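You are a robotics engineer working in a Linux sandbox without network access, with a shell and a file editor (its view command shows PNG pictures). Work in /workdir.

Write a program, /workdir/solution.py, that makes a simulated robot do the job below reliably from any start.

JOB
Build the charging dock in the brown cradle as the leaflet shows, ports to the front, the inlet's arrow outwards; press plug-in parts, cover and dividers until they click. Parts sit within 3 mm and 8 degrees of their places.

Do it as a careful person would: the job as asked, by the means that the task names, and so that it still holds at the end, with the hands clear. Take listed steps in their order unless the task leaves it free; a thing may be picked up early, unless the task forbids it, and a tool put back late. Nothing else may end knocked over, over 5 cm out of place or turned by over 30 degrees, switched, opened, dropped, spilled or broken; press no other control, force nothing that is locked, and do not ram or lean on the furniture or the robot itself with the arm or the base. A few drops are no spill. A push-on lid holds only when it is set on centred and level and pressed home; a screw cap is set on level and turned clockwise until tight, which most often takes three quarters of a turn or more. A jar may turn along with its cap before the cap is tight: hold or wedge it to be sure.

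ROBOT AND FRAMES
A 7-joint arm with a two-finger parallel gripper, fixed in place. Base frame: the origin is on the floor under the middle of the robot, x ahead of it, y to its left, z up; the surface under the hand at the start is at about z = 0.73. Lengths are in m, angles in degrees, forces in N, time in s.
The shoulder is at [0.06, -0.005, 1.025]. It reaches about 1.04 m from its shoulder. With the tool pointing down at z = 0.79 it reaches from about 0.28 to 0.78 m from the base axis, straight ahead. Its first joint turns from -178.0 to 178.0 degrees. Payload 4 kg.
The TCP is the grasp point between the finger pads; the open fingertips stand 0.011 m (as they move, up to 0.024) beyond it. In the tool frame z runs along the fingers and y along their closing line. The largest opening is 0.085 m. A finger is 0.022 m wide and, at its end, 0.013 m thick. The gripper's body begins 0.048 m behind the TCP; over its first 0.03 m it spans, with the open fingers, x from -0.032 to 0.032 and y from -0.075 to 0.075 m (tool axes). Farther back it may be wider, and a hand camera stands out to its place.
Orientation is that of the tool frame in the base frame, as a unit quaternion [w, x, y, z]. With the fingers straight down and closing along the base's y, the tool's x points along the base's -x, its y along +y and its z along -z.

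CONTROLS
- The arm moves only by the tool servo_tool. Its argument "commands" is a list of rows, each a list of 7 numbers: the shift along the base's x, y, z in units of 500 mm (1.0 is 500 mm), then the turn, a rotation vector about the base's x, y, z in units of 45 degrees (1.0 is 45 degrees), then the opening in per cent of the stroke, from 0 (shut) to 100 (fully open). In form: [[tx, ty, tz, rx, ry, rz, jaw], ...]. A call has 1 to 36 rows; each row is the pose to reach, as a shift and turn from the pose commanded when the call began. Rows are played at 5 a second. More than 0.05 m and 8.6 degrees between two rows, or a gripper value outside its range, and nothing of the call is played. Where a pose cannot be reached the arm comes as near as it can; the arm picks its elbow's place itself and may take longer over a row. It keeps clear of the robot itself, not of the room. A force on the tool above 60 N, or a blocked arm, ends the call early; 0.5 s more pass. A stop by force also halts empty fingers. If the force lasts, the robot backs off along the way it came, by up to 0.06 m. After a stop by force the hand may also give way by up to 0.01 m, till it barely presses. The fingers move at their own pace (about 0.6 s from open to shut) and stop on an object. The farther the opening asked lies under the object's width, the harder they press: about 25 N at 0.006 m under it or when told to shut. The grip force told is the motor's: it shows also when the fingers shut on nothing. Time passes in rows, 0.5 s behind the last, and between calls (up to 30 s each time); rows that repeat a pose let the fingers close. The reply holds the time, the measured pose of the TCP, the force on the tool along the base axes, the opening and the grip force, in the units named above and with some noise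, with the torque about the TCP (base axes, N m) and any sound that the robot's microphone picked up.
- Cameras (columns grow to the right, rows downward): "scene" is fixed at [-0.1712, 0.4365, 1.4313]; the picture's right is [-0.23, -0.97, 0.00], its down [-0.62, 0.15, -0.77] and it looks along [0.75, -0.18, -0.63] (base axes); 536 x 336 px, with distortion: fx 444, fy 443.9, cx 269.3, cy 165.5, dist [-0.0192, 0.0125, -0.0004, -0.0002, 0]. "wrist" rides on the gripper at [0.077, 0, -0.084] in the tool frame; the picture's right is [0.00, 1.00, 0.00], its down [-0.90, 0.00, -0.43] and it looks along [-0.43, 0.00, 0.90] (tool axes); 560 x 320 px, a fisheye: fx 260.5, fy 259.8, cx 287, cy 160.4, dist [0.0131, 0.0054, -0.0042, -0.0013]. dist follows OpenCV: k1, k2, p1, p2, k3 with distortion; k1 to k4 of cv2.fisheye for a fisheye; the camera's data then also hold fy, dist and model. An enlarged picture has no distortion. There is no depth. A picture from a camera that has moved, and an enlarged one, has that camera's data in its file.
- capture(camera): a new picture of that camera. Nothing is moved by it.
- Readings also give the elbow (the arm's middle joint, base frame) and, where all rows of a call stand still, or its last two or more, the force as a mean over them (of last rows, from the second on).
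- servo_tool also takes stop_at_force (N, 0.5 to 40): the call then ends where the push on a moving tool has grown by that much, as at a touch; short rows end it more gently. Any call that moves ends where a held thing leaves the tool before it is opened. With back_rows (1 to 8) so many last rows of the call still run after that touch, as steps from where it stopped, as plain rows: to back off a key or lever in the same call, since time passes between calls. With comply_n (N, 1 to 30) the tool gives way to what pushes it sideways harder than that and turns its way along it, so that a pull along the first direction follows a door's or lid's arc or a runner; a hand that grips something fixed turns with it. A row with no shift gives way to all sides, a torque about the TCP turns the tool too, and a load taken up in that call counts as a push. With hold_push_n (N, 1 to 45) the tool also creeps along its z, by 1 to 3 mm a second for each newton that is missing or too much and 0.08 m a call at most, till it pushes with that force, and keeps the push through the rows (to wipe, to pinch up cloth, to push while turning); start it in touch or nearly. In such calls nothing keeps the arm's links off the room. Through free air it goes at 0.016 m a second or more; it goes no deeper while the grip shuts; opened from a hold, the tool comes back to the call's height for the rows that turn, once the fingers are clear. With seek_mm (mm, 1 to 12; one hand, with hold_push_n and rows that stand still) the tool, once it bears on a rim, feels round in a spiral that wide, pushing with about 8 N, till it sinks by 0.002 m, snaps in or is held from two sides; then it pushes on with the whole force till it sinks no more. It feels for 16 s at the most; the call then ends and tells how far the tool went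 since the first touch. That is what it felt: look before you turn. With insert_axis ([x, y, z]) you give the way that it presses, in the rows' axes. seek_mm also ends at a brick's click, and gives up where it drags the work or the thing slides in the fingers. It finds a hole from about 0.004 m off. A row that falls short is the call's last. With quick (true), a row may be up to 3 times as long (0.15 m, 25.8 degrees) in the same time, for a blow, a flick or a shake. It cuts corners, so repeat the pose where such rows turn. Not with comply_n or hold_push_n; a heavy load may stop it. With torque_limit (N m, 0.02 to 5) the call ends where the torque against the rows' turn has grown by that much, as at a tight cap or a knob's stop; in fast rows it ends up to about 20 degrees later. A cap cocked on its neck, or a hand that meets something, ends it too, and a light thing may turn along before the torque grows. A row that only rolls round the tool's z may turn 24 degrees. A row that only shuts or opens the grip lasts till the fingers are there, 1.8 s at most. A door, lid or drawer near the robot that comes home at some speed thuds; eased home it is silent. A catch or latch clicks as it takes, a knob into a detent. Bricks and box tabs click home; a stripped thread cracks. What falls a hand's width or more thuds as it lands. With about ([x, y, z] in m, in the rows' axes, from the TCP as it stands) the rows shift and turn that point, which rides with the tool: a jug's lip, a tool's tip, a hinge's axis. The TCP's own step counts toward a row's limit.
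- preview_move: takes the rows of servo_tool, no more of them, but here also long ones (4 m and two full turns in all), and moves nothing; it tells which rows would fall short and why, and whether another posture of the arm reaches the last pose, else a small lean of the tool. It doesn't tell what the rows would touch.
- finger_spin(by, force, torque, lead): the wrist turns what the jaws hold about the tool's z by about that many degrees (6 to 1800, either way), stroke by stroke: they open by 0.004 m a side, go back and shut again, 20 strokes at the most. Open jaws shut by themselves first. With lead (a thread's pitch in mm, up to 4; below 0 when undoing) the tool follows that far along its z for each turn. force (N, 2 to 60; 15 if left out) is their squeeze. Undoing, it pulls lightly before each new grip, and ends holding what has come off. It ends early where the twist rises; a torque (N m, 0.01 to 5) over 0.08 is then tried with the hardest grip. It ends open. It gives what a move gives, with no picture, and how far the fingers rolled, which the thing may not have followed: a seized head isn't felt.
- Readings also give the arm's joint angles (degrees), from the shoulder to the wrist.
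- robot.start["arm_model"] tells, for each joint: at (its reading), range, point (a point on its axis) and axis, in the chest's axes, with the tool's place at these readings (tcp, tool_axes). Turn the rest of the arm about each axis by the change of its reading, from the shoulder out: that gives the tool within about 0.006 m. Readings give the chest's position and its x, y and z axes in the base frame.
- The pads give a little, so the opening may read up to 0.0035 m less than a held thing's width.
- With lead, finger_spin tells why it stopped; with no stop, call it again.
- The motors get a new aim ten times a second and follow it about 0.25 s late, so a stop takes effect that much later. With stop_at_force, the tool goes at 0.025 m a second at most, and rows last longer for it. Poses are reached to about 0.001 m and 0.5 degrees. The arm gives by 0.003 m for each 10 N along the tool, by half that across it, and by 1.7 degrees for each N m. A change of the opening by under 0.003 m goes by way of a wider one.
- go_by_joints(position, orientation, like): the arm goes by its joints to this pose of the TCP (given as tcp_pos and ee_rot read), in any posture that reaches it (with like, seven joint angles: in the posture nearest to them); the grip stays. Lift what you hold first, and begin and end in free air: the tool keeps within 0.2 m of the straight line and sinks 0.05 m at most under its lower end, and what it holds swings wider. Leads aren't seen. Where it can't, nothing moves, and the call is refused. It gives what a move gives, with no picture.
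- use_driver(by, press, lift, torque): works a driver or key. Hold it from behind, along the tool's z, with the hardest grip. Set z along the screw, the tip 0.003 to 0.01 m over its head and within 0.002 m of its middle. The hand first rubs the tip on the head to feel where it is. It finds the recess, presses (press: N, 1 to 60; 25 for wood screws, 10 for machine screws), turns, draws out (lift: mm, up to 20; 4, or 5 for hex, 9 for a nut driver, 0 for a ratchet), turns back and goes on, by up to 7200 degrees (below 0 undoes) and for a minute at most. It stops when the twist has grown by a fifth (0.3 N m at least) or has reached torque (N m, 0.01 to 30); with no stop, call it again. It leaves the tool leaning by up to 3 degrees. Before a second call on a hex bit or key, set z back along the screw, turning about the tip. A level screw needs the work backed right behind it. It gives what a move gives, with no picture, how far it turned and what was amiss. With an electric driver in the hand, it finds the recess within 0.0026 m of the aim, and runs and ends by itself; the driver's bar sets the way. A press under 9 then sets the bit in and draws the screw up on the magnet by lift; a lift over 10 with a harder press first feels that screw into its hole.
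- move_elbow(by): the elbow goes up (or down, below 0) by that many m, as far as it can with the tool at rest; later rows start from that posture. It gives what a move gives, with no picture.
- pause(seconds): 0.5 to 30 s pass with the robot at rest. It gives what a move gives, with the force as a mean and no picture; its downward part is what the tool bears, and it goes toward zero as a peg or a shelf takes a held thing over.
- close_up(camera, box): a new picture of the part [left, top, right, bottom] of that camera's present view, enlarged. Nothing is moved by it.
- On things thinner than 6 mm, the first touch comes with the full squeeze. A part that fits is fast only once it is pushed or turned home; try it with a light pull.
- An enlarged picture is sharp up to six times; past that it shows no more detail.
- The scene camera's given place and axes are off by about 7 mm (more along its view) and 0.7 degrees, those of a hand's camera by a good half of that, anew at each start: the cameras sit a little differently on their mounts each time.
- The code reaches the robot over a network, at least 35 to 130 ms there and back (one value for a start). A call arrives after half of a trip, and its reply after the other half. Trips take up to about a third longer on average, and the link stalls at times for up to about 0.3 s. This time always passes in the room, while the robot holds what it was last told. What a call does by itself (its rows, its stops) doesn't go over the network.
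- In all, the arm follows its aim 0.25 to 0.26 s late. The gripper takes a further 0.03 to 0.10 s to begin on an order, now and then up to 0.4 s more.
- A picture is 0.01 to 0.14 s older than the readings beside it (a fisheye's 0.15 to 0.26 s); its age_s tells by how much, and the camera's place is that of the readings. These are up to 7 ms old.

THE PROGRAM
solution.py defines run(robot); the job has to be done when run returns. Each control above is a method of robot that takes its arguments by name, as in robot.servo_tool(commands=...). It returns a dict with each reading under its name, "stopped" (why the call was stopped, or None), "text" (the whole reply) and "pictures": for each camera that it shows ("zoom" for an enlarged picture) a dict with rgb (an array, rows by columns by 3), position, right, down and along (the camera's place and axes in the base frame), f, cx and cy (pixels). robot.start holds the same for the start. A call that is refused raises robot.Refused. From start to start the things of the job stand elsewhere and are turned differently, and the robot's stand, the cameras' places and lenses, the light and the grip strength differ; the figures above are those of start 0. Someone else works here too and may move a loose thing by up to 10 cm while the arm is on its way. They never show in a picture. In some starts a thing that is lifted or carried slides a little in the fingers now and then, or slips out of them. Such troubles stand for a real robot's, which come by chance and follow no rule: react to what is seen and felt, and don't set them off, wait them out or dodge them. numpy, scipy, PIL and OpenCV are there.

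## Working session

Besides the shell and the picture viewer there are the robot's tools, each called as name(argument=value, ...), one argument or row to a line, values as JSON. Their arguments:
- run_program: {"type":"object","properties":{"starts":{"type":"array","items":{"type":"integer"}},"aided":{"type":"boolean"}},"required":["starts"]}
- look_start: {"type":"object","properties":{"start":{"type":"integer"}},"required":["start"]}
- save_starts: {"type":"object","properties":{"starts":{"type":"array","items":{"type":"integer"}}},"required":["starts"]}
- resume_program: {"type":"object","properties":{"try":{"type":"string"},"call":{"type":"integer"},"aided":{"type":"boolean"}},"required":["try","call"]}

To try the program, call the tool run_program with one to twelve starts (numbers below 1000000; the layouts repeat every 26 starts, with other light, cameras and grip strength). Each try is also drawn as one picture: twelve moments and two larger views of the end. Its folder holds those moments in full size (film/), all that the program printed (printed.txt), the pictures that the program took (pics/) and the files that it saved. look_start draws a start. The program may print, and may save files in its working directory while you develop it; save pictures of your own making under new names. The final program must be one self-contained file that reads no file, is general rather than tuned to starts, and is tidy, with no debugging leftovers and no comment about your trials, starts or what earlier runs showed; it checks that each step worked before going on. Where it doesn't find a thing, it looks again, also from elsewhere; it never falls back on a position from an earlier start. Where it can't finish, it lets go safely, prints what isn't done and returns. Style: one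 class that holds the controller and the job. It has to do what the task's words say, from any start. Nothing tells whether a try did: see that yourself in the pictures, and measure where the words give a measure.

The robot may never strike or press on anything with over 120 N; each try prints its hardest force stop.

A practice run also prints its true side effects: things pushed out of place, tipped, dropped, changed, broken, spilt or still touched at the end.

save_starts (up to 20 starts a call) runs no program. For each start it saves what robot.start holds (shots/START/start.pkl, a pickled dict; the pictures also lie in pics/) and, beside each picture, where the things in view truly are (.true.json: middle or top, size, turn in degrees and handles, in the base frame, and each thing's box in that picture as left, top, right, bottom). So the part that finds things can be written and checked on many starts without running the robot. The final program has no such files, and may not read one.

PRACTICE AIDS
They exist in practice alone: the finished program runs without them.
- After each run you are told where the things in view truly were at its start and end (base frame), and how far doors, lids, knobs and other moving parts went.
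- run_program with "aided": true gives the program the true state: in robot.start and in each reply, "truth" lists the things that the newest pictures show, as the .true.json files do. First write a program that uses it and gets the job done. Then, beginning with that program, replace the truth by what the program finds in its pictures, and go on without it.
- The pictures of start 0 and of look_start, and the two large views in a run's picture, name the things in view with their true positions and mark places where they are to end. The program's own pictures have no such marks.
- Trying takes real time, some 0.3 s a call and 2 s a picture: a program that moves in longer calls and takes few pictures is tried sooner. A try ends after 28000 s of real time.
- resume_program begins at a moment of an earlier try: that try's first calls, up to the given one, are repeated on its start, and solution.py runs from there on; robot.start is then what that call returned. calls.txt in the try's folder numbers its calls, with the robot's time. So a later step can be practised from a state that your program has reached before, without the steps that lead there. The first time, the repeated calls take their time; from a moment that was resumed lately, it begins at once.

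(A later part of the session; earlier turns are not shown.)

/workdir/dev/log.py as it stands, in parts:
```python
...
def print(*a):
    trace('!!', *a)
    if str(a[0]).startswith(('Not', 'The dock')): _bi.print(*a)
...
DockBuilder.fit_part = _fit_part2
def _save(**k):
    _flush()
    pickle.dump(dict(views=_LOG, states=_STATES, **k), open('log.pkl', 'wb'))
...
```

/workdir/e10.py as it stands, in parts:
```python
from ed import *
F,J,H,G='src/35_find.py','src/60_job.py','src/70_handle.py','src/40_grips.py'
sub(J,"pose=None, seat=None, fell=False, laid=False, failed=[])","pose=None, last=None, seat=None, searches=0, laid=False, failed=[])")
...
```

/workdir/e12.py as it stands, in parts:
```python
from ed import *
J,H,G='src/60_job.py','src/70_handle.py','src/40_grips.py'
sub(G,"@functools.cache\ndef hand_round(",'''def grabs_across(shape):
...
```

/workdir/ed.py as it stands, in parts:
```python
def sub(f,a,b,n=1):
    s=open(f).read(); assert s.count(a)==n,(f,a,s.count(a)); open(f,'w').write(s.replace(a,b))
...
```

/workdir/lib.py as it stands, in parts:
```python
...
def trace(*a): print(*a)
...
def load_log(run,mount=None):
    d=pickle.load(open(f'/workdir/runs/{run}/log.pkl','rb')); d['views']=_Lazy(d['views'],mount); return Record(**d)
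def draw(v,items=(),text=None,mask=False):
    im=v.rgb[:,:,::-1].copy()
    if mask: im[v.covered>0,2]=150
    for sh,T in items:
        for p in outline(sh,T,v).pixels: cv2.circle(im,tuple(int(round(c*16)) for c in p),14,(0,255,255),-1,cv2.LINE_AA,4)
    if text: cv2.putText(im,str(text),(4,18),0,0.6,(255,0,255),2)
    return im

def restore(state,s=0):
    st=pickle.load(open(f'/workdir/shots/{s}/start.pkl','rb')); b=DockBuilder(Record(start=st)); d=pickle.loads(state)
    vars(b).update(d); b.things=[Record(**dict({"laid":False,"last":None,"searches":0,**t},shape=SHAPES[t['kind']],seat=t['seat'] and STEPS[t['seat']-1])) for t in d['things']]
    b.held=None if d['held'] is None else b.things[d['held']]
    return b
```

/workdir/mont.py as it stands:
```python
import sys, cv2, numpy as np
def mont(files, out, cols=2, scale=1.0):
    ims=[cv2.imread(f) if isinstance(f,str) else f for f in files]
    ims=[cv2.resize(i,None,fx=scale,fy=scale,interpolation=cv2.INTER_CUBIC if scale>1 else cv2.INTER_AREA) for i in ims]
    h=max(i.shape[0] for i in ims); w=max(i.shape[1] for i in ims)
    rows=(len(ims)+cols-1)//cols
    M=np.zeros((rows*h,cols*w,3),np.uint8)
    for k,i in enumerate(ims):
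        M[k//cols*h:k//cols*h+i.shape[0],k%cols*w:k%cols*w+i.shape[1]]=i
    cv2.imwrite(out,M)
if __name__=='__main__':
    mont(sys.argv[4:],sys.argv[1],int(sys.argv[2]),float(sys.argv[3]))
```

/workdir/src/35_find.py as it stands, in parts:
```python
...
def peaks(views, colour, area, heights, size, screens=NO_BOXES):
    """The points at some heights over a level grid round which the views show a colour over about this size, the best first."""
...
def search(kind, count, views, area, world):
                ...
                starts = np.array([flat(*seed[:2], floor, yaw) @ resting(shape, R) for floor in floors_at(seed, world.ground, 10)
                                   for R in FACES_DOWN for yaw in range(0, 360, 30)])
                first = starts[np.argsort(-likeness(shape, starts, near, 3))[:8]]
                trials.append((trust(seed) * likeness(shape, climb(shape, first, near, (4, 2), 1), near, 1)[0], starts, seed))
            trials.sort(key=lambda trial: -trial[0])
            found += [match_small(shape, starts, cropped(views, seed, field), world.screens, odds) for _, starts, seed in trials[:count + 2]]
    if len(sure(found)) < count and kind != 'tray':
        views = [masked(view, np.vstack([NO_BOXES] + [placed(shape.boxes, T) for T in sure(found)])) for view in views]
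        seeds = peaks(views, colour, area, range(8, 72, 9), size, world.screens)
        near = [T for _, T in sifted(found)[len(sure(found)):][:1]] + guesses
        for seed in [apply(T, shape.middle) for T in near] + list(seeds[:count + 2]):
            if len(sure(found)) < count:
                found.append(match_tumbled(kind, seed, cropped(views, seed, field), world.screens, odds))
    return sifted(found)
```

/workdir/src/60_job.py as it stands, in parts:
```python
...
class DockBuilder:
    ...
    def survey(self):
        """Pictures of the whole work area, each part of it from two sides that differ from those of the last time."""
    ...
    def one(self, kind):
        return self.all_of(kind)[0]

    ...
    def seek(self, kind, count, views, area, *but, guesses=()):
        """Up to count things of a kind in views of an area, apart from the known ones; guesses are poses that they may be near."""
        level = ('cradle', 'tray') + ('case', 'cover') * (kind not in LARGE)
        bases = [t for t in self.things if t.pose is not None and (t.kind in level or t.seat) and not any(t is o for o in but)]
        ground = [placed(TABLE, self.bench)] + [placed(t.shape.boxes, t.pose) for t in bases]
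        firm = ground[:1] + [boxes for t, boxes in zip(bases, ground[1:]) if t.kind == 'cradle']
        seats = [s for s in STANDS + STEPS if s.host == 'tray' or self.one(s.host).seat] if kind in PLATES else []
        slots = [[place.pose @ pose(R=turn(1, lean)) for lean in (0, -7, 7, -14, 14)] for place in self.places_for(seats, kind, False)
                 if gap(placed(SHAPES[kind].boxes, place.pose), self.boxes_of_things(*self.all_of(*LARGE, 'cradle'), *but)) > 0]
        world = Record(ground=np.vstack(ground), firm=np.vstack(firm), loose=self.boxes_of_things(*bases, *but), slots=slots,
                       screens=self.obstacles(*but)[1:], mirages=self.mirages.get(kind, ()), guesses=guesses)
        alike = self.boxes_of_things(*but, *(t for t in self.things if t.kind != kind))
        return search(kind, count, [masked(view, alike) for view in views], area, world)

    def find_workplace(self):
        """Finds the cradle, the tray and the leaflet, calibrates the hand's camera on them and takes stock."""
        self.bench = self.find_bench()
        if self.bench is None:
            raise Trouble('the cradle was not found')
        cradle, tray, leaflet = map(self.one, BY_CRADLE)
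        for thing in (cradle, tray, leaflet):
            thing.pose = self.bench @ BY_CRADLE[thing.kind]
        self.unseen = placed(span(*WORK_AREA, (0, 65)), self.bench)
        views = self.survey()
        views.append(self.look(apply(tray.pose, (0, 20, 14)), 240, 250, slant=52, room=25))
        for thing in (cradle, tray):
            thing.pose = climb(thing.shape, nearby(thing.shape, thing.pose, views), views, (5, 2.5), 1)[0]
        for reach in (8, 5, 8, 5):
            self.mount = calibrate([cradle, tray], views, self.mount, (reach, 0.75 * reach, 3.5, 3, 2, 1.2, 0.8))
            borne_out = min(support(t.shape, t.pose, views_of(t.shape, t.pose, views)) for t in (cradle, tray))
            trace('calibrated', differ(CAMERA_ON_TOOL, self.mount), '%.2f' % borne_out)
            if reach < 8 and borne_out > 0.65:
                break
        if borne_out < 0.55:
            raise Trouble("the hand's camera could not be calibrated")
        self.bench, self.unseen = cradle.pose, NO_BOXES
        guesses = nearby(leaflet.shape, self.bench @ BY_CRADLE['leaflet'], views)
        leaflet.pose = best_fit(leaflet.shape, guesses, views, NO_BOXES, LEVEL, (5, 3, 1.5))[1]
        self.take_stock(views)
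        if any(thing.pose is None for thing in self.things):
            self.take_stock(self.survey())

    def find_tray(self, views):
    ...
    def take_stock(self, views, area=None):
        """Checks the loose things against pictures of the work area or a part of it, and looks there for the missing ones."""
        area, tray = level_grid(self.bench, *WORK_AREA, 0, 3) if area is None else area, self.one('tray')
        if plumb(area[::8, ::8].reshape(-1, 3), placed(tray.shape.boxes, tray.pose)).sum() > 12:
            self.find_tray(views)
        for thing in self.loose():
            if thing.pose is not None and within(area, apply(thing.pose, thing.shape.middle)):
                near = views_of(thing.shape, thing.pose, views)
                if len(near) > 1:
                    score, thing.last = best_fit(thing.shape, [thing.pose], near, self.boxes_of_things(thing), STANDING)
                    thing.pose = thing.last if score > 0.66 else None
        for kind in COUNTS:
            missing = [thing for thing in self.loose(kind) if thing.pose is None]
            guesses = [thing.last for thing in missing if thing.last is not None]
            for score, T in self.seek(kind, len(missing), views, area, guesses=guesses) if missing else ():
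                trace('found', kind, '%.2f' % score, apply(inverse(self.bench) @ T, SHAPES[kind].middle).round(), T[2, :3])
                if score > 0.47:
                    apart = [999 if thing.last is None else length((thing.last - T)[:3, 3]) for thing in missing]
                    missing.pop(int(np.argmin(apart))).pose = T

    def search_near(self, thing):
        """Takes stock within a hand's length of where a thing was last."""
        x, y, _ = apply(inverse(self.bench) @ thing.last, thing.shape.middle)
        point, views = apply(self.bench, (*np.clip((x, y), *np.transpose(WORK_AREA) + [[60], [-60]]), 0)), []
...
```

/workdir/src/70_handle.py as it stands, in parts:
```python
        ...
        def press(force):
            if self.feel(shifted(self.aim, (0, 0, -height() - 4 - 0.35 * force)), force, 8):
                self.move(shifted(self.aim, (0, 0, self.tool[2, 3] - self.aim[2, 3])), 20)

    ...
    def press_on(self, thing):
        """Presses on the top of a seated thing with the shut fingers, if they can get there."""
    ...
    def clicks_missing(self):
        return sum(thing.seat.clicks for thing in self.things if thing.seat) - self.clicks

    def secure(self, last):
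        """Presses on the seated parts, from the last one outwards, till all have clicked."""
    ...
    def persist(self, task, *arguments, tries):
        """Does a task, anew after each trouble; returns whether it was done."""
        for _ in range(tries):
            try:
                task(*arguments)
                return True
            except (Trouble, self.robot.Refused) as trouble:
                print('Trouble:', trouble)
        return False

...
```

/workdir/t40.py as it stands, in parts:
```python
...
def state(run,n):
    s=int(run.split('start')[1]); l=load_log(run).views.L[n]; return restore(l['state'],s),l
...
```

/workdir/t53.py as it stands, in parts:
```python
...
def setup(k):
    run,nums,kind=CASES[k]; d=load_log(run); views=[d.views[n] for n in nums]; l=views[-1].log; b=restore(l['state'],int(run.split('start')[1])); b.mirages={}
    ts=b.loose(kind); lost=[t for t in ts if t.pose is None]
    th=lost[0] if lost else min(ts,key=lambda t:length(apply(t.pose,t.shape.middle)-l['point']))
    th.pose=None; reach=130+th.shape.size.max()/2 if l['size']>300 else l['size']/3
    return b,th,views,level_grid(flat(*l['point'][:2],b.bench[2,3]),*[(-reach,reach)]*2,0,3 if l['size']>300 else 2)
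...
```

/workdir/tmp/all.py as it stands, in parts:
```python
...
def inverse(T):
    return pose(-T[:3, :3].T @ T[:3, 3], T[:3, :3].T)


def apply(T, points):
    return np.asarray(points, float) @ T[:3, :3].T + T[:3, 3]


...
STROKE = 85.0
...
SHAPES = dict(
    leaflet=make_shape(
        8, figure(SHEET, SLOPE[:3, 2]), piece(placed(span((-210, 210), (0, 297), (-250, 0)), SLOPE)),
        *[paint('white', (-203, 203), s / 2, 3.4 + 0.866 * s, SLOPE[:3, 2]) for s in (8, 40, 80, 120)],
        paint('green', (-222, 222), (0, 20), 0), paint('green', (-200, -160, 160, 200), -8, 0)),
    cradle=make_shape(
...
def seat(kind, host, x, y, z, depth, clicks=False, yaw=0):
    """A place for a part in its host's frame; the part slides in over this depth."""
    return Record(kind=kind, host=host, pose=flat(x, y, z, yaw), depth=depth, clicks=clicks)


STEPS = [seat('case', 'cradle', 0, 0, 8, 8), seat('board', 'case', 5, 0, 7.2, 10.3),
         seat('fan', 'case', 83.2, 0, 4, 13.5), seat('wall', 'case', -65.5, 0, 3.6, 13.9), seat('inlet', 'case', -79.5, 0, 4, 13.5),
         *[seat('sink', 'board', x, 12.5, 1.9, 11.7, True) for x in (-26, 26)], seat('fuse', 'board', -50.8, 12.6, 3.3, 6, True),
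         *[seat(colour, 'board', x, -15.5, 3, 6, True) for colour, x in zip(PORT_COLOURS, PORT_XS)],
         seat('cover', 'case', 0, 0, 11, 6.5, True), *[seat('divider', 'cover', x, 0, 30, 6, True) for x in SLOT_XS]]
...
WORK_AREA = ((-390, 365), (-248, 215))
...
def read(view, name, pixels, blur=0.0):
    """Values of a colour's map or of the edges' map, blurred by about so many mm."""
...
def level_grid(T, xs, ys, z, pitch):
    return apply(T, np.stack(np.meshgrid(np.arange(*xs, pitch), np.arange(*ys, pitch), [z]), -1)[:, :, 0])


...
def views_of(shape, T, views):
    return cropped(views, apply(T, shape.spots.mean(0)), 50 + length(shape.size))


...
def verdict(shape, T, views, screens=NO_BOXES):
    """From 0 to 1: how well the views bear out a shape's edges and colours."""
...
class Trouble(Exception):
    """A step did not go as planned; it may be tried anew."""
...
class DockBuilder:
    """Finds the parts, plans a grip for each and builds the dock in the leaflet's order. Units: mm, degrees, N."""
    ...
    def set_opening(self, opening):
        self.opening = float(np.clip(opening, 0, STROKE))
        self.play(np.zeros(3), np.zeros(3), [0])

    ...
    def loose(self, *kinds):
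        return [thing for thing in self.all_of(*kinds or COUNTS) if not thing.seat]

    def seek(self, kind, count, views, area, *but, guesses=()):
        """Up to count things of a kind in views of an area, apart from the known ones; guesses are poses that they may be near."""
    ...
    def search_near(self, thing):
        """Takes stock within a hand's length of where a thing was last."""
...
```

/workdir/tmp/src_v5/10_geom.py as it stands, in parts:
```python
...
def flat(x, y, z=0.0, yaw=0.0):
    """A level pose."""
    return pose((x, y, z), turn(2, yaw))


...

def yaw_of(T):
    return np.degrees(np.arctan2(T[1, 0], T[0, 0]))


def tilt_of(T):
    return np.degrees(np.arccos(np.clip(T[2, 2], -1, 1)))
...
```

```bash
cd /workdir; cat > t60.py <<'EOF'
from lib import *
import lib
ims=[]
for run,kinds in (('024_start1',('inlet','fan','sink')),('024_start15',('fan',))):
    L=load_log(run).views.L; n=13; b=restore(L[n]['state'],int(run.split('start')[1])%26); d=load_log(run,L[n]['mount']); views=d.views[:13]; Bi=inverse(b.bench); b.mirages={}
    for kind in kinds:
        old=[t.pose for t in b.loose(kind)]
        for t in b.loose(kind): t.pose=None
        t0=time.time(); f=b.seek(kind,len(old),views,level_grid(b.bench,*WORK_AREA,0,3)); sh=SHAPES[kind]
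        for t,T in zip(b.loose(kind),old): t.pose=T
        for tag,s,T in [('old',verdict(sh,T,views_of(sh,T,views)),T) for T in old]+[('new',s,T) for s,T in f]:
            print(run,kind,tag,'%.2f'%s,apply(Bi@T,sh.middle).round(),T[2,:3],'%.0fs'%(time.time()-t0))
            ims.append(cv2.resize(draw(views_of(sh,T,views)[0],[(sh,T)],tag+kind),(200,200)))
mont(ims,'tmp/a.png',6,1)
EOF
python3 t60.py; grep -E "found (fan|sink|inlet)|inspect (fan|sink)" runs/024_start1/trace.txt runs/024_start15/trace.txt
```

```text
024_start1 inlet old 0.58 [ -55. -218.   13.] [-0.03  0.04 -1.  ] 23s
024_start1 inlet new 0.57 [ -55. -220.   12.] [-0.04 -0.03 -1.  ] 23s
024_start1 fan old 0.41 [-306.    6.    9.] [ 0.97 -0.25 -0.02] 20s
024_start1 fan new 0.53 [ 325. -240.   15.] [-0.15 -0.09  0.98] 20s
024_start1 sink old 0.84 [  36. -205.   14.] [-0.01  0.01  1.  ] 20s
024_start1 sink old 0.63 [  3. -47.  25.] [1. 0. 0.] 20s
024_start1 sink new 0.84 [  36. -205.   14.] [ 0.01 -0.01  1.  ] 20s
024_start1 sink new 0.62 [-315. -175.   16.] [0.06 0.29 0.95] 20s
024_start15 fan old 0.74 [-78.  10.  23.] [0.02 0.   1.  ] 8s
024_start15 fan new 0.76 [-331.    7.    5.] [-1.    0.02  0.01] 8s
runs/024_start1/trace.txt:  61 found inlet 0.55 [518.  70. 743.]
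runs/024_start1/trace.txt:  61 found fan 0.76 [854.  89. 739.]
runs/024_start1/trace.txt:  61 found sink 0.84 [463.  -4. 744.]
runs/024_start1/trace.txt:  61 found sink 0.59 [598. -92. 755.]
runs/024_start1/trace.txt: 526 inspect fan 0.00
runs/024_start1/trace.txt: 656 found inlet 0.85 [802. 190. 743.]
runs/024_start1/trace.txt: 656 found fan 0.88 [518.  66. 745.]
runs/024_start1/trace.txt: 690 inspect fan 0.80 lead -0.00
runs/024_start1/trace.txt: 906 inspect sink 0.59 lead -0.00
runs/024_start1/trace.txt: 926 inspect sink 0.55 lead -0.00
runs/024_start1/trace.txt: 938 inspect sink 0.54 lead 0.00
runs/024_start1/trace.txt: 990 inspect sink 0.56 lead -0.00
runs/024_start1/trace.txt:1007 inspect sink 0.45
runs/024_start1/trace.txt:1088 found sink 0.85 [731. 225. 744.]
runs/024_start1/trace.txt:1107 inspect sink 0.90 lead 0.00
runs/024_start1/trace.txt:1162 inspect sink 0.89 lead 0.00
runs/024_start15/trace.txt:  69 found inlet 0.82 [364. 306. 743.]
runs/024_start15/trace.txt:  69 found fan 0.74 [642. 270. 753.]
runs/024_start15/trace.txt:  69 found sink 0.83 [708. 195. 752.]
runs/024_start15/trace.txt:  69 found sink 0.64 [603.   3. 744.]
runs/024_start15/trace.txt: 109 inspect fan 0.79 lead 0.00
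runs/024_start15/trace.txt: 160 inspect sink 0.86 lead 0.00
runs/024_start15/trace.txt: 186 inspect sink 0.00
runs/024_start15/trace.txt: 220 inspect sink 0.91 lead 0.00
runs/024_start15/trace.txt: 380 inspect fan 0.83 lead -0.00
runs/024_start15/trace.txt: 536 inspect sink 0.85 lead -0.00
runs/024_start15/trace.txt: 586 inspect sink 0.91 lead -0.00
```

View /workdir/tmp/a.png

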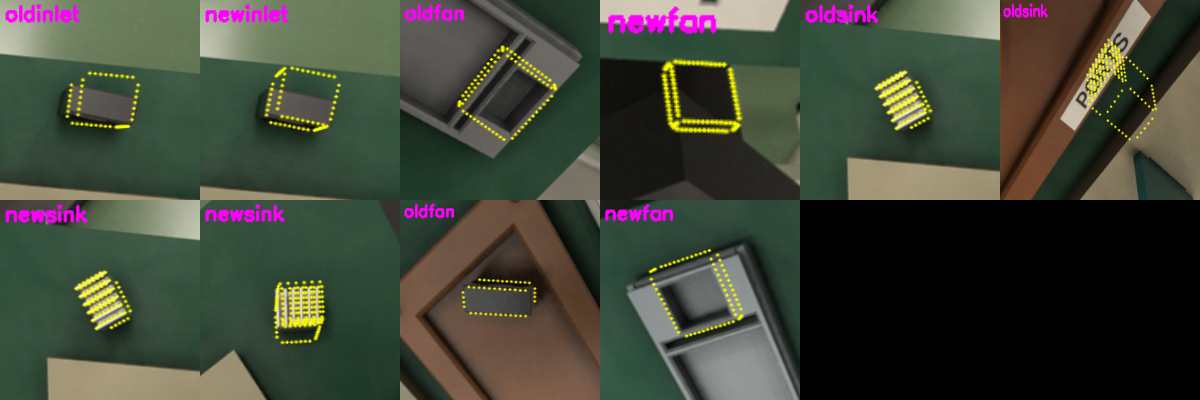

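```bash
cd /workdir; cat > e13.py <<'EOF'
from ed import *
F,J,H,G='src/35_find.py','src/60_job.py','src/70_handle.py','src/40_grips.py'
sub(J,"if t.kind == 'cradle']","if t.kind in ('cradle', 'case')]")
sub(F,"peaks(views, colour, area, range(8, 72, 9)","peaks(views, colour, area[::2, ::2], range(8, 72, 9)")
sub(J,"""        self.take_stock(views)
        if any(thing.pose is None for thing in self.things):
            self.take_stock(self.survey())
""","""        if not self.take_stock(views):
            self.take_stock(self.survey())
""")
sub(J,'''        """Checks the loose things against pictures of the work area or a part of it, and looks there for the missing ones."""
        area, tray = level_grid(self.bench, *WORK_AREA, 0, 3) if area is None else area, self.one('tray')
''','''        """Checks the loose things against pictures of the work area or a part of it, and looks there for the missing ones.

        Returns whether all of these were made out well.
        """
        area, tray, scores = level_grid(self.bench, *WORK_AREA, 0, 3) if area is None else area, self.one('tray'), [1]
''')
sub(J,"""                    missing.pop(int(np.argmin(apart))).pose = T
""","""                    missing.pop(int(np.argmin(apart))).pose = T
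                    scores.append(score)
            scores += [0] * len(missing)
        return min(scores) > 0.6
""")
EOF
python3 e13.py; python3 strip.py; python3 undefined.py; cat sim.py | head -80
```

```text
2043 lines; longest 160
undefined set()
unused {'_', 'yaw_of', 'run', '__init__'}
self? set()
from t8 import *
def world(s):
    st=pickle.load(open(f'shots/{s}/start.pkl','rb')); b=DockBuilder(Record(start=st))
    if os.path.exists(f'tmp/things{s}.pkl'):
        th=pickle.load(open(f'tmp/things{s}.pkl','rb')); base={t.kind:t.pose for t in th if t.kind in BY_CRADLE}
    else: base={k:true_cradle(s)@T for k,T in BY_CRADLE.items()}; th=[]
    b.bench=base['cradle']
    def add(k,T): [t for t in b.all_of(k) if t.pose is None][0].pose=T
    b.add=add
    for k in BY_CRADLE: b.add(k,base[k])
    for x in STANDS[:5]: b.add(x.kind,base['tray']@x.pose)
    for x in truth(s):
        if x['kind'] in('wall','divider'): continue
        sh=SHAPES[x['kind']]; c=np.array(x['centre'])*1000; T=pose(c,turn(2,x['yaw'])@turn(0,x['tilt']))@pose(-sh.middle)
        for t in th:
            if t.kind==x['kind'] and np.linalg.norm(apply(t.pose,sh.middle)-c)<1.5 and x['tilt']>2: T=t.pose
        b.add(x['kind'],T)
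    return b
def do(b,th,goals,o):
    for n in range(5):
        t0=time.time(); m=b.next_move(th,goals)
        if m is None:
            s=b.plan_raking(th); Bi=inverse(b.bench)
            if s: o.append('RAKE %s %s %s %s'%(th.kind,apply(Bi,s[0][:3,3]).round(),apply(Bi,s[1][:3,3]).round(),(Bi@s[0])[:3,2].round(2))); th.pose=shifted(th.pose,s[1][:3,3]-s[0][:3,3]); continue
        if m is None: o.append('%s:NONE@%s'%(th.kind,apply(inverse(b.bench),th.pose[:3,3]).round())); th.pose=goals[0].pose if goals else None; return
        final=any(m.place is x for x in goals); tl=lambda T:np.degrees(np.arccos(-(T@m.grip)[2,2])); c=m.cost-np.min(m.place.rest)
        if not final or c>5: o.append('%s>%s(%.0f%s w%.0f t%.0f/%.0f m%.0f/%.0f %.0fs)'%(th.kind,m.place.seat.host if m.place.seat else 'table',c,' ROUGH'*m.rough,m.width,tl(th.pose),tl(m.place.pose),*m.margins,time.time()-t0))
        th.pose=m.place.pose
        if final or not goals: return
    o.append('LOOP')
if __name__=='__main__':
  for s in map(int,sys.argv[1:]):
    b=world(s); o=[]
    for step in STEPS:
        goals=b.places_for([step],step.kind,step.kind in EITHER_WAY)
        if step.kind=='case':
            for t in b.things[3:]:
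                if t.pose is not None and t.kind!='case' and gap(placed(t.shape.boxes,t.pose),placed(box((0,0,20),(200,70,30)),b.bench))<0: do(b,t,[],o)
        c=[t for t in b.all_of(step.kind) if not t.seat and t.pose is not None]
        if not c: continue
        do(b,c[0],goals,o); c[0].seat=step
    print(s,' '.join(o),flush=True)
```

```bash
cd /workdir; python3 - <<'EOF'
from ed import *
sub('src/70_handle.py',"except (Trouble, self.robot.Refused) as trouble:","except (Trouble, self.robot.Refused, ValueError) as trouble:")
sub('src/10_geom.py','''def yaw_of(T):
    return np.degrees(np.arctan2(T[1, 0], T[0, 0]))


''','')
s=open('lib.py').read()
if 'def yaw_of' not in s: open('lib.py','a').write("\ndef yaw_of(T): return np.degrees(np.arctan2(T[1, 0], T[0, 0]))\n")
s=open('dev/log.py').read()
if '_persist' not in s:
    s=s.replace("def _save(**k):","""_persist = DockBuilder.persist
def _persist2(self, task, *a, tries):
    def guarded(*a):
        try: return task(*a)
        except (Trouble, self.robot.Refused): raise
        except Exception as e:
            trace('CRASH', _tb.format_exc()); raise Trouble(repr(e))
    return _persist(self, guarded, *a, tries=tries)
DockBuilder.persist = _persist2
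def _save(**k):""")
    open('dev/log.py','w').write(s)
open('dev/press.py','w').write('''
_fit3 = DockBuilder.fit_part
def _fit4(self, step):
    _fit3(self, step)
    if int(1e4 * self.robot.start['tcp_pos'][0]) % 3 == 0 and [step is s for s in STEPS].index(True) in (9, 13, 15):
        self.persist(self.press_on, [t for t in self.things if t.seat is step][0], tries=1); self.set_opening(STROKE / 2)
DockBuilder.fit_part = _fit4
''')
EOF
cat > t61.py <<'EOF'
from t40 import *
import t53
b,l=state('024_start15',156); b.clicks=12; b.searched=[]
for f in ('travel','feel','move','set_opening'): setattr(b,f,lambda *a,**k:True)
for t in b.things:
    if t.seat and t.seat.clicks and t.seat.host!='board': b.press_on(t)
b,l=state('024_start15',108)
for f in ('travel','feel','move','set_opening'): setattr(b,f,lambda *a,**k:True)
b.clicks=0; b.secure([t for t in b.things if t.seat][-1]); print(b.clicks_missing())
for k in (1,9):
    b,th,views,area=t53.setup(k); b.searched=[]; b.held=None; it=iter(views); b.look=lambda *a,**k:next(it)
    th.last=flat(*area.reshape(-1,3).mean(0)[:2],b.bench[2,3]); t0=time.time(); b.search_near(th); print(time.time()-t0,[t.kind for t in b.things if t.pose is None])
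EOF
python3 t61.py; ./build.sh log press; python3 undefined.py
```

```text
press on cover inf [0 0]
press on divider 0.4 [0 0]
press on divider 0.4 [0 0]
press on divider 0.4 [0 0]
press on orange 0.5 [90  0]
press on blue 0.5 [90  0]
press on sink 0.4 [0 0]
press on blue 0.5 [90  0]
press on orange 0.5 [90  0]
press on sink 0.5 [90  0]
press on blue 0.6 [270   0]
press on fuse 0.6 [0 0]
8
tray 0.88 (-0.0 -0.0 0.2 | -0.1 -0.0 0.1)
found divider 0.79 [-115. -101.   35.] [ 0.29 -0.02  0.96]
found divider 0.69 [-107.  -65.   26.] [0.45 0.05 0.89]
12.487106561660767 []
tray 0.84 (-0.4 -0.6 0.2 | -0.0 -0.0 0.1)
found case 0.72 [-207.  -51.   26.] [-0.    0.67  0.74]
6.811979055404663 []
2170 solution.py
undefined {'STATE'}
unused {'__getattr__', '_', 'run', '__init__'}
self? set()
```

run_program(
  starts=[20,21,22,23,24,25,53,28,29,31],
)

```text
start 20: the program ran to its end; ended at 1488 s after 808 calls; force stops 0; side effects: none; picture: runs/030_start20/film.png
truly, at the start (base frame, m): dock case middle [0.383, 0.598, 0.738], turned -50.0 degrees; main board middle [0.705, 0.258, 0.739], turned -18.0 degrees; mains inlet middle [0.487, 0.708, 0.743], turned -142.0 degrees; insulating wall middle [0.332, 0.493, 0.751], turned -45.0 degrees; small fan middle [0.224, 0.559, 0.745], turned -9.0 degrees; fuse carrier middle [0.232, 0.442, 0.742], turned -67.0 degrees; heat sink middle [0.214, 0.504, 0.743], turned -73.0 degrees; heat sink middle [0.571, 0.38, 0.751], turned 124.0 degrees; blue port module middle [0.538, 0.401, 0.751], turned -134.0 degrees; orange port module middle [0.492, 0.196, 0.743], turned 46.0 degrees; blue port module middle [0.283, 0.594, 0.738], turned 88.0 degrees; blue port module middle [0.274, 0.409, 0.737], turned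 20.0 degrees; orange port module middle [0.632, 0.316, 0.739], turned 63.0 degrees; dock cover middle [0.616, 0.185, 0.748], turned -47.0 degrees; teal divider middle [0.399, 0.427, 0.765], turned -45.0 degrees; teal divider middle [0.432, 0.394, 0.765], turned -45.0 degrees
truly, at the end (base frame, m): dock case middle [0.547, 0.421, 0.746], turned -45.0 degrees; dock cover middle [0.547, 0.421, 0.767], turned -45.0 degrees; teal divider middle [0.501, 0.467, 0.807], turned -45.0 degrees; teal divider middle [0.532, 0.436, 0.807], turned -45.0 degrees; teal divider middle [0.594, 0.374, 0.807], turned -45.0 degrees; teal divider middle [0.563, 0.405, 0.807], turned -45.0 degrees; dock leaflet middle [0.66, 0.533, 0.863], turned -45.0 degrees; beige kit tray middle [0.382, 0.41, 0.737], turned -45.0 degrees; wide usb plug middle [0.787, 0.149, 0.735], turned -45.0 degrees; orange charger middle [0.865, 0.197, 0.74], turned -45.0 degrees; white lead middle [0.746, 0.077, 0.733]
The dock is built.

start 21: the program ran to its end; ended at 1434 s after 785 calls; force stops 0; side effects: none; picture: runs/030_start21/film.png
truly, at the start (base frame, m): dock case middle [0.11, 0.686, 0.738], turned 107.0 degrees; main board middle [0.588, 0.652, 0.739], turned -177.0 degrees; mains inlet middle [0.217, 0.604, 0.743], turned 97.0 degrees; insulating wall middle [0.186, 0.534, 0.751], turned 0.0 degrees; small fan middle [0.227, 0.654, 0.745], turned 9.0 degrees; fuse carrier middle [0.381, 0.63, 0.75], turned 12.0 degrees; heat sink middle [0.274, 0.443, 0.743], turned -106.0 degrees; heat sink middle [0.316, 0.422, 0.743], turned 116.0 degrees; blue port module middle [0.453, 0.636, 0.746], turned 153.0 degrees; orange port module middle [0.176,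 0.427, 0.743], turned 27.0 degrees; blue port module middle [0.314, 0.625, 0.746], turned -90.0 degrees; blue port module middle [0.4, 0.438, 0.738], turned -140.0 degrees; orange port module middle [0.457, 0.437, 0.743], turned 77.0 degrees; dock cover middle [0.58, 0.519, 0.748], turned 36.0 degrees; teal divider middle [0.28, 0.534, 0.765], turned 0.0 degrees; teal divider middle [0.327, 0.534, 0.765], turned 0.0 degrees
truly, at the end (base frame, m): dock case middle [0.389, 0.634, 0.746], turned 0.0 degrees; dock cover middle [0.389, 0.634, 0.767], turned 0.0 degrees; teal divider middle [0.455, 0.634, 0.807], turned 1.0 degrees; teal divider middle [0.323, 0.634, 0.807], turned 0.0 degrees; teal divider middle [0.367, 0.634, 0.807], turned 0.0 degrees; teal divider middle [0.411, 0.634, 0.807], turned 0.0 degrees; dock leaflet middle [0.39, 0.794, 0.863], turned 0.0 degrees; beige kit tray middle [0.282, 0.51, 0.737], turned 0.0 degrees; wide usb plug middle [0.751, 0.612, 0.735], turned 0.0 degrees; orange charger middle [0.772, 0.701, 0.74], turned 0.0 degrees
The dock is built.

start 22: the program ran to its end; ended at 3589 s after 1583 calls; force stops 0; side effects: none; picture: runs/030_start22/film.png
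truly, at the start (base frame, m): dock case middle [0.237, 0.724, 0.738], turned -40.0 degrees; main board middle [0.541, 0.368, 0.739], turned -59.0 degrees; mains inlet middle [0.158, 0.668, 0.753], turned -45.0 degrees; insulating wall middle [0.191, 0.635, 0.751], turned -45.0 degrees; small fan middle [0.125, 0.573, 0.745], turned -136.0 degrees; fuse carrier middle [0.323, 0.849, 0.742], turned 99.0 degrees; heat sink middle [0.116, 0.723, 0.743], turned 163.0 degrees; heat sink middle [0.07, 0.647, 0.743], turned -87.0 degrees; blue port module middle [0.423, 0.449, 0.737], turned -168.0 degrees; orange port module middle [0.259, 0.423, 0.738], turned 136.0 degrees; blue port module middle [0.36, 0.53, 0.741], turned 137.0 degrees; blue port module middle [0.408, 0.571, 0.746], turned -150.0 degrees; orange port module middle [0.45, 0.515, 0.751], turned -91.0 degrees; dock cover middle [0.443, 0.325, 0.748], turned -50.0 degrees; teal divider middle [0.258, 0.568, 0.765], turned -45.0 degrees; teal divider middle [0.291, 0.535, 0.765], turned -45.0 degrees
truly, at the end (base frame, m): dock case middle [0.407, 0.562, 0.746], turned -45.0 degrees; dock cover middle [0.407, 0.562, 0.767], turned -45.0 degrees; teal divider middle [0.36, 0.609, 0.807], turned -45.0 degrees; teal divider middle [0.453, 0.516, 0.807], turned -45.0 degrees; teal divider middle [0.391, 0.578, 0.807], turned -45.0 degrees; teal divider middle [0.422, 0.547, 0.807], turned -45.0 degrees; dock leaflet middle [0.511, 0.682, 0.863], turned -44.0 degrees; beige kit tray middle [0.24, 0.551, 0.737], turned -45.0 degrees; wide usb plug middle [0.645, 0.29, 0.735], turned -45.0 degrees
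The dock is built.

start 23: the program ran to its end; ended at 1429 s after 769 calls; force stops 0; side effects: none; picture: runs/030_start23/film.png
truly, at the start (base frame, m): dock case middle [0.239, 0.73, 0.738], turned -43.0 degrees; main board middle [0.54, 0.376, 0.739], turned 66.0 degrees; mains inlet middle [0.158, 0.668, 0.753], turned -45.0 degrees; insulating wall middle [0.191, 0.635, 0.751], turned -45.0 degrees; small fan middle [0.395, 0.602, 0.753], turned -152.0 degrees; fuse carrier middle [0.23, 0.607, 0.751], turned 23.0 degrees; heat sink middle [0.135, 0.754, 0.743], turned 73.0 degrees; heat sink middle [0.118, 0.544, 0.743], turned -111.0 degrees; blue port module middle [0.352, 0.538, 0.743], turned 106.0 degrees; orange port module middle [0.067, 0.658, 0.743], turned 42.0 degrees; blue port module middle [0.237, 0.411, 0.738], turned -107.0 degrees; blue port module middle [0.097, 0.703, 0.738], turned 131.0 degrees; orange port module middle [0.177, 0.509, 0.743], turned 141.0 degrees; dock cover middle [0.417, 0.309, 0.748], turned 144.0 degrees; teal divider middle [0.258, 0.568, 0.765], turned -45.0 degrees; teal divider middle [0.291, 0.535, 0.765], turned -45.0 degrees
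truly, at the end (base frame, m): dock case middle [0.407, 0.561, 0.746], turned -45.0 degrees; dock cover middle [0.407, 0.561, 0.767], turned -45.0 degrees; teal divider middle [0.453, 0.515, 0.807], turned -45.0 degrees; teal divider middle [0.422, 0.546, 0.807], turned -45.0 degrees; teal divider middle [0.391, 0.577, 0.807], turned -45.0 degrees; teal divider middle [0.36, 0.608, 0.807], turned -45.0 degrees; dock leaflet middle [0.519, 0.674, 0.863], turned -45.0 degrees; beige kit tray middle [0.24, 0.551, 0.737], turned -45.0 degrees; wide usb plug middle [0.645, 0.29, 0.735], turned -45.0 degrees
The dock is built.

start 24: the program ran to its end; ended at 4020 s after 1593 calls; force stops 0; side effects: none; picture: runs/030_start24/film.png
truly, at the start (base frame, m): dock case middle [0.381, 0.588, 0.738], turned -43.0 degrees; main board middle [0.711, 0.26, 0.739], turned -38.0 degrees; mains inlet middle [0.52, 0.459, 0.751], turned -68.0 degrees; insulating wall middle [0.332, 0.493, 0.751], turned -45.0 degrees; small fan middle [0.198, 0.561, 0.745], turned -40.0 degrees; fuse carrier middle [0.417, 0.486, 0.735], turned 144.0 degrees; heat sink middle [0.209, 0.469, 0.743], turned 25.0 degrees; heat sink middle [0.467, 0.529, 0.746], turned 136.0 degrees; blue port module middle [0.246, 0.609, 0.738], turned -91.0 degrees; orange port module middle [0.543, 0.142, 0.743], turned 174.0 degrees; blue port module middle [0.613, 0.281, 0.738], turned 34.0 degrees; blue port module middle [0.48, 0.406, 0.738], turned -139.0 degrees; orange port module middle [0.64, 0.241, 0.743], turned 148.0 degrees; dock cover middle [0.605, 0.175, 0.748], turned -49.0 degrees; teal divider middle [0.399, 0.427, 0.765], turned -45.0 degrees; teal divider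 middle [0.432, 0.394, 0.765], turned -45.0 degrees
truly, at the end (base frame, m): dock case middle [0.549, 0.421, 0.746], turned -45.0 degrees; main board middle [0.552, 0.417, 0.754], turned -45.0 degrees; mains inlet middle [0.492, 0.478, 0.755], turned -45.0 degrees; insulating wall middle [0.502, 0.467, 0.758], turned -45.0 degrees; small fan middle [0.607, 0.361, 0.757], turned -45.0 degrees; fuse carrier middle [0.525, 0.462, 0.76], turned 136.0 degrees; heat sink middle [0.543, 0.444, 0.761], turned -45.0 degrees; heat sink middle [0.58, 0.408, 0.761], turned 135.0 degrees; blue port module middle [0.54, 0.405, 0.761], turned -45.0 degrees; orange port module middle [0.523, 0.423, 0.761], turned -45.0 degrees; blue port module middle [0.505, 0.44, 0.761], turned -45.0 degrees; orange port module middle [0.64, 0.241, 0.743], turned 148.0 degrees; dock cover middle [0.605, 0.175, 0.748], turned -49.0 degrees; teal divider middle [0.399, 0.425, 0.769], turned -45.0 degrees; teal divider middle [0.433, 0.393, 0.765], turned -45.0 degrees; teal divider middle [0.466, 0.359, 0.765], turned -45.0 degrees
Not fitted: blue, orange, cover, divider, divider, divider, divider

start 25: the program ran to its end; ended at 2815 s after 862 calls; force stops 0; side effects: none; picture: runs/030_start25/film.png
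truly, at the start (base frame, m): dock case middle [0.516, 0.38, 0.738], turned -48.0 degrees; main board middle [0.933, 0.051, 0.739], turned 38.0 degrees; mains inlet middle [0.319, 0.302, 0.743], turned 58.0 degrees; insulating wall middle [0.474, 0.281, 0.751], turned -45.0 degrees; small fan middle [0.662, 0.24, 0.753], turned 100.0 degrees; fuse carrier middle [0.386, 0.336, 0.742], turned -131.0 degrees; heat sink middle [0.426, 0.172, 0.743], turned 107.0 degrees; heat sink middle [0.524, 0.062, 0.737], turned -63.0 degrees; blue port module middle [0.553, 0.448, 0.737], turned 158.0 degrees; orange port module middle [0.374, 0.208, 0.743], turned -75.0 degrees; blue port module middle [0.678, -0.084, 0.737], turned -53.0 degrees; blue port module middle [0.759, -0.028, 0.737], turned -159.0 degrees; orange port module middle [0.499, 0.109, 0.743], turned -67.0 degrees; dock cover middle [0.751, 0.054, 0.748], turned -133.0 degrees; teal divider middle [0.54, 0.215, 0.765], turned -45.0 degrees; teal divider middle [0.574, 0.182, 0.765], turned -45.0 degrees
truly, at the end (base frame, m): dock case middle [0.69, 0.209, 0.746], turned -45.0 degrees; main board middle [0.949, 0.105, 0.739], turned 38.0 degrees; mains inlet middle [0.319, 0.302, 0.743], turned 58.0 degrees; insulating wall middle [0.474, 0.281, 0.751], turned -45.0 degrees; small fan middle [0.527, 0.52, 0.745], turned 135.0 degrees; fuse carrier middle [0.386, 0.336, 0.742], turned -131.0 degrees; heat sink middle [0.426, 0.172, 0.743], turned 107.0 degrees; heat sink middle [0.524, 0.062, 0.737], turned -63.0 degrees; blue port module middle [0.553, 0.448, 0.737], turned 158.0 degrees; orange port module middle [0.374, 0.208, 0.743], turned -75.0 degrees; blue port module middle [0.678, -0.084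, 0.737], turned -53.0 degrees; blue port module middle [0.759, -0.028, 0.737], turned -159.0 degrees; orange port module middle [0.499, 0.109, 0.743], turned -67.0 degrees; dock cover middle [0.478, 0.413, 0.748], turned -45.0 degrees; teal divider middle [0.54, 0.215, 0.765], turned -45.0 degrees; teal divider middle [0.574, 0.182, 0.765], turned -45.0 degrees
Not fitted: board, fan, wall, inlet, sink, sink, fuse, blue, orange, blue, blue, orange, cover, divider, divider, divider, divider

start 53: the program ran to its end; ended at 3300 s after 1266 calls; force stops 0; side effects: none; picture: runs/030_start53/film.png
truly, at the start (base frame, m): dock case middle [0.794, 0.038, 0.738], turned -139.0 degrees; main board middle [0.438, -0.313, 0.739], turned -44.0 degrees; mains inlet middle [0.802, 0.19, 0.743], turned 105.0 degrees; insulating wall middle [0.706, 0.092, 0.751], turned -135.0 degrees; small fan middle [0.517, 0.066, 0.745], turned 130.0 degrees; fuse carrier middle [0.761, 0.166, 0.742], turned -167.0 degrees; heat sink middle [0.73, 0.224, 0.743], turned 13.0 degrees; heat sink middle [0.462, -0.004, 0.743], turned -14.0 degrees; blue port module middle [0.745, 0.118, 0.752], turned 42.0 degrees; orange port module middle [0.654, -0.115, 0.751], turned 75.0 degrees; blue port module middle [0.93, -0.049, 0.738], turned 111.0 degrees; blue port module middle [0.786, 0.138, 0.743], turned -79.0 degrees; orange port module middle [0.66, 0.216, 0.743], turned -15.0 degrees; dock cover middle [0.367, -0.197, 0.748], turned -135.0 degrees; teal divider middle [0.639, 0.026, 0.765], turned -135.0 degrees; teal divider middle [0.606, -0.008, 0.765], turned -135.0 degrees
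truly, at the end (base frame, m): dock case middle [0.634, -0.123, 0.746], turned -135.0 degrees; main board middle [0.631, -0.127, 0.754], turned -135.0 degrees; mains inlet middle [0.69, -0.067, 0.755], turned -135.0 degrees; insulating wall middle [0.68, -0.077, 0.758], turned -135.0 degrees; small fan middle [0.575, -0.183, 0.757], turned 45.0 degrees; fuse carrier middle [0.676, -0.1, 0.761], turned -135.0 degrees; heat sink middle [0.658, -0.118, 0.761], turned 45.0 degrees; heat sink middle [0.621, -0.155, 0.761], turned 45.0 degrees; blue port module middle [0.619, -0.115, 0.761], turned -135.0 degrees; orange port module middle [0.637, -0.097, 0.761], turned -135.0 degrees; blue port module middle [0.923, -0.027, 0.738], turned 124.0 degrees; blue port module middle [0.654, -0.08, 0.761], turned -135.0 degrees; orange port module middle [0.66, 0.216, 0.743], turned -15.0 degrees; dock cover middle [0.367, -0.197, 0.748], turned -135.0 degrees; teal divider middle [0.639, 0.026, 0.765], turned -135.0 degrees; teal divider middle [0.606, -0.007, 0.765], turned -135.0 degrees
Not fitted: blue, orange, cover, divider, divider, divider, divider

start 28: the program ran to its end; ended at 3056 s after 1536 calls; force stops 1, the hardest at 60 N; side effects: dock port on the floor; picture: runs/030_start28/film.png
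truly, at the start (base frame, m): dock case middle [0.45, 0.528, 0.738], turned -49.0 degrees; main board middle [0.842, 0.175, 0.739], turned 39.0 degrees; mains inlet middle [0.334, 0.519, 0.743], turned -179.0 degrees; insulating wall middle [0.403, 0.423, 0.751], turned -45.0 degrees; small fan middle [0.274, 0.452, 0.745], turned -102.0 degrees; fuse carrier middle [0.599, 0.397, 0.751], turned 45.0 degrees; heat sink middle [0.279, 0.507, 0.743], turned 167.0 degrees; heat sink middle [0.467, 0.208, 0.743], turned -91.0 degrees; blue port module middle [0.392, 0.364, 0.751], turned 135.0 degrees; orange port module middle [0.388, 0.265, 0.743], turned 110.0 degrees; blue port module middle [0.601, 0.179, 0.738], turned 62.0 degrees; blue port module middle [0.582, 0.372, 0.745], turned 167.0 degrees; orange port module middle [0.542, 0.129, 0.743], turned -165.0 degrees; dock cover middle [0.684, 0.081, 0.748], turned 107.0 degrees; teal divider middle [0.47, 0.356, 0.765], turned -45.0 degrees; teal divider middle [0.503, 0.323, 0.765], turned -45.0 degrees
truly, at the end (base frame, m): dock case middle [0.619, 0.351, 0.746], turned -45.0 degrees; main board middle [0.623, 0.347, 0.754], turned -45.0 degrees; mains inlet middle [0.563, 0.407, 0.755], turned -45.0 degrees; insulating wall middle [0.573, 0.397, 0.758], turned -45.0 degrees; small fan middle [0.678, 0.292, 0.757], turned 135.0 degrees; fuse carrier middle [0.596, 0.392, 0.761], turned 135.0 degrees; heat sink middle [0.614, 0.374, 0.761], turned 135.0 degrees; heat sink middle [0.65, 0.338, 0.761], turned -45.0 degrees; blue port module middle [0.629, 0.317, 0.761], turned -45.0 degrees; blue port module middle [0.611, 0.335, 0.761], turned -45.0 degrees; blue port module middle [0.576, 0.371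, 0.761], turned -44.0 degrees; orange port module middle [0.594, 0.353, 0.762], turned -45.0 degrees; dock cover middle [0.684, 0.081, 0.748], turned 107.0 degrees; teal divider middle [0.374, 0.287, 0.765], turned -1.0 degrees; teal divider middle [0.405, 0.286, 0.753], turned -1.0 degrees; teal divider middle [0.48, 0.285, 0.765], turned -1.0 degrees
Not fitted: orange, cover, divider, divider, divider, divider

start 29: the program ran to its end; ended at 1768 s after 946 calls; force stops 0; side effects: none; picture: runs/030_start29/film.png
truly, at the start (base frame, m): dock case middle [0.438, 0.464, 0.738], turned -42.0 degrees; main board middle [0.782, 0.071, 0.739], turned -84.0 degrees; mains inlet middle [0.307, 0.433, 0.743], turned 124.0 degrees; insulating wall middle [0.403, 0.352, 0.751], turned -45.0 degrees; small fan middle [0.572, 0.563, 0.745], turned 121.0 degrees; fuse carrier middle [0.586, 0.334, 0.75], turned -68.0 degrees; heat sink middle [0.397, 0.192, 0.743], turned 63.0 degrees; heat sink middle [0.252, 0.346, 0.743], turned 92.0 degrees; blue port module middle [0.475, 0.135, 0.737], turned 95.0 degrees; orange port module middle [0.347, 0.253, 0.743], turned 125.0 degrees; blue port module middle [0.352, 0.467, 0.738], turned 112.0 degrees; blue port module middle [0.416, 0.397, 0.738], turned 43.0 degrees; orange port module middle [0.554, 0.095, 0.739], turned 17.0 degrees; dock cover middle [0.675, -0.005, 0.748], turned 142.0 degrees; teal divider middle [0.47, 0.286, 0.765], turned -45.0 degrees; teal divider middle [0.503, 0.252, 0.765], turned -45.0 degrees
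truly, at the end (base frame, m): dock case middle [0.619, 0.278, 0.746], turned -45.0 degrees; dock cover middle [0.619, 0.278, 0.767], turned -45.0 degrees; teal divider middle [0.634, 0.263, 0.807], turned -45.0 degrees; teal divider middle [0.665, 0.231, 0.807], turned -44.0 degrees; teal divider middle [0.603, 0.294, 0.807], turned -45.0 degrees; teal divider middle [0.572, 0.325, 0.807], turned -45.0 degrees; dock leaflet middle [0.742, 0.384, 0.863], turned -44.0 degrees; beige kit tray middle [0.453, 0.268, 0.737], turned -45.0 degrees; wide usb plug middle [0.857, 0.007, 0.735], turned -45.0 degrees; orange charger middle [0.936, 0.056, 0.74], turned -45.0 degrees; white lead middle [0.816, -0.064, 0.733]
The dock is built.

start 31: the program ran to its end; ended at 1352 s after 735 calls; force stops 0; side effects: none; picture: runs/030_start31/film.png
truly, at the start (base frame, m): dock case middle [0.31, 0.588, 0.738], turned -43.0 degrees; main board middle [0.609, 0.209, 0.739], turned -54.0 degrees; mains inlet middle [0.291, 0.531, 0.743], turned -135.0 degrees; insulating wall middle [0.262, 0.494, 0.751], turned -45.0 degrees; small fan middle [0.507, 0.247, 0.745], turned 111.0 degrees; fuse carrier middle [0.163, 0.426, 0.742], turned -69.0 degrees; heat sink middle [0.207, 0.383, 0.743], turned -131.0 degrees; heat sink middle [0.338, 0.641, 0.743], turned 35.0 degrees; blue port module middle [0.409, 0.464, 0.746], turned -177.0 degrees; orange port module middle [0.249, 0.355, 0.743], turned 20.0 degrees; blue port module middle [0.309, 0.301, 0.738], turned 98.0 degrees; blue port module middle [0.361, 0.261, 0.738], turned 78.0 degrees; orange port module middle [0.622, 0.316, 0.743], turned 125.0 degrees; dock cover middle [0.474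, 0.163, 0.748], turned 130.0 degrees; teal divider middle [0.328, 0.427, 0.765], turned -45.0 degrees; teal divider middle [0.361, 0.394, 0.765], turned -45.0 degrees
truly, at the end (base frame, m): dock case middle [0.478, 0.421, 0.746], turned -45.0 degrees; main board middle [0.58, 0.151, 0.739], turned -45.0 degrees; mains inlet middle [0.422, 0.478, 0.755], turned -45.0 degrees; insulating wall middle [0.432, 0.468, 0.758], turned -45.0 degrees; small fan middle [0.537, 0.362, 0.757], turned 135.0 degrees; fuse carrier middle [0.163, 0.426, 0.742], turned -69.0 degrees; heat sink middle [0.571, 0.178, 0.746], turned 135.0 degrees; heat sink middle [0.378, 0.722, 0.743], turned 9.0 degrees; blue port module middle [0.574, 0.098, 0.738], turned 176.0 degrees; orange port module middle [0.249, 0.355, 0.743], turned 20.0 degrees; blue port module middle [0.309, 0.301, 0.738], turned 98.0 degrees; blue port module middle [0.361, 0.261, 0.738], turned 78.0 degrees; orange port module middle [0.622, 0.316, 0.743], turned 125.0 degrees; dock cover middle [0.469, 0.163, 0.748], turned 129.0 degrees; teal divider middle [0.328, 0.427, 0.765], turned -45.0 degrees; teal divider middle [0.361, 0.394, 0.765], turned -45.0 degrees
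Not fitted: sink, fuse, blue, orange, blue, blue, orange, cover, divider, divider, divider, divider
```

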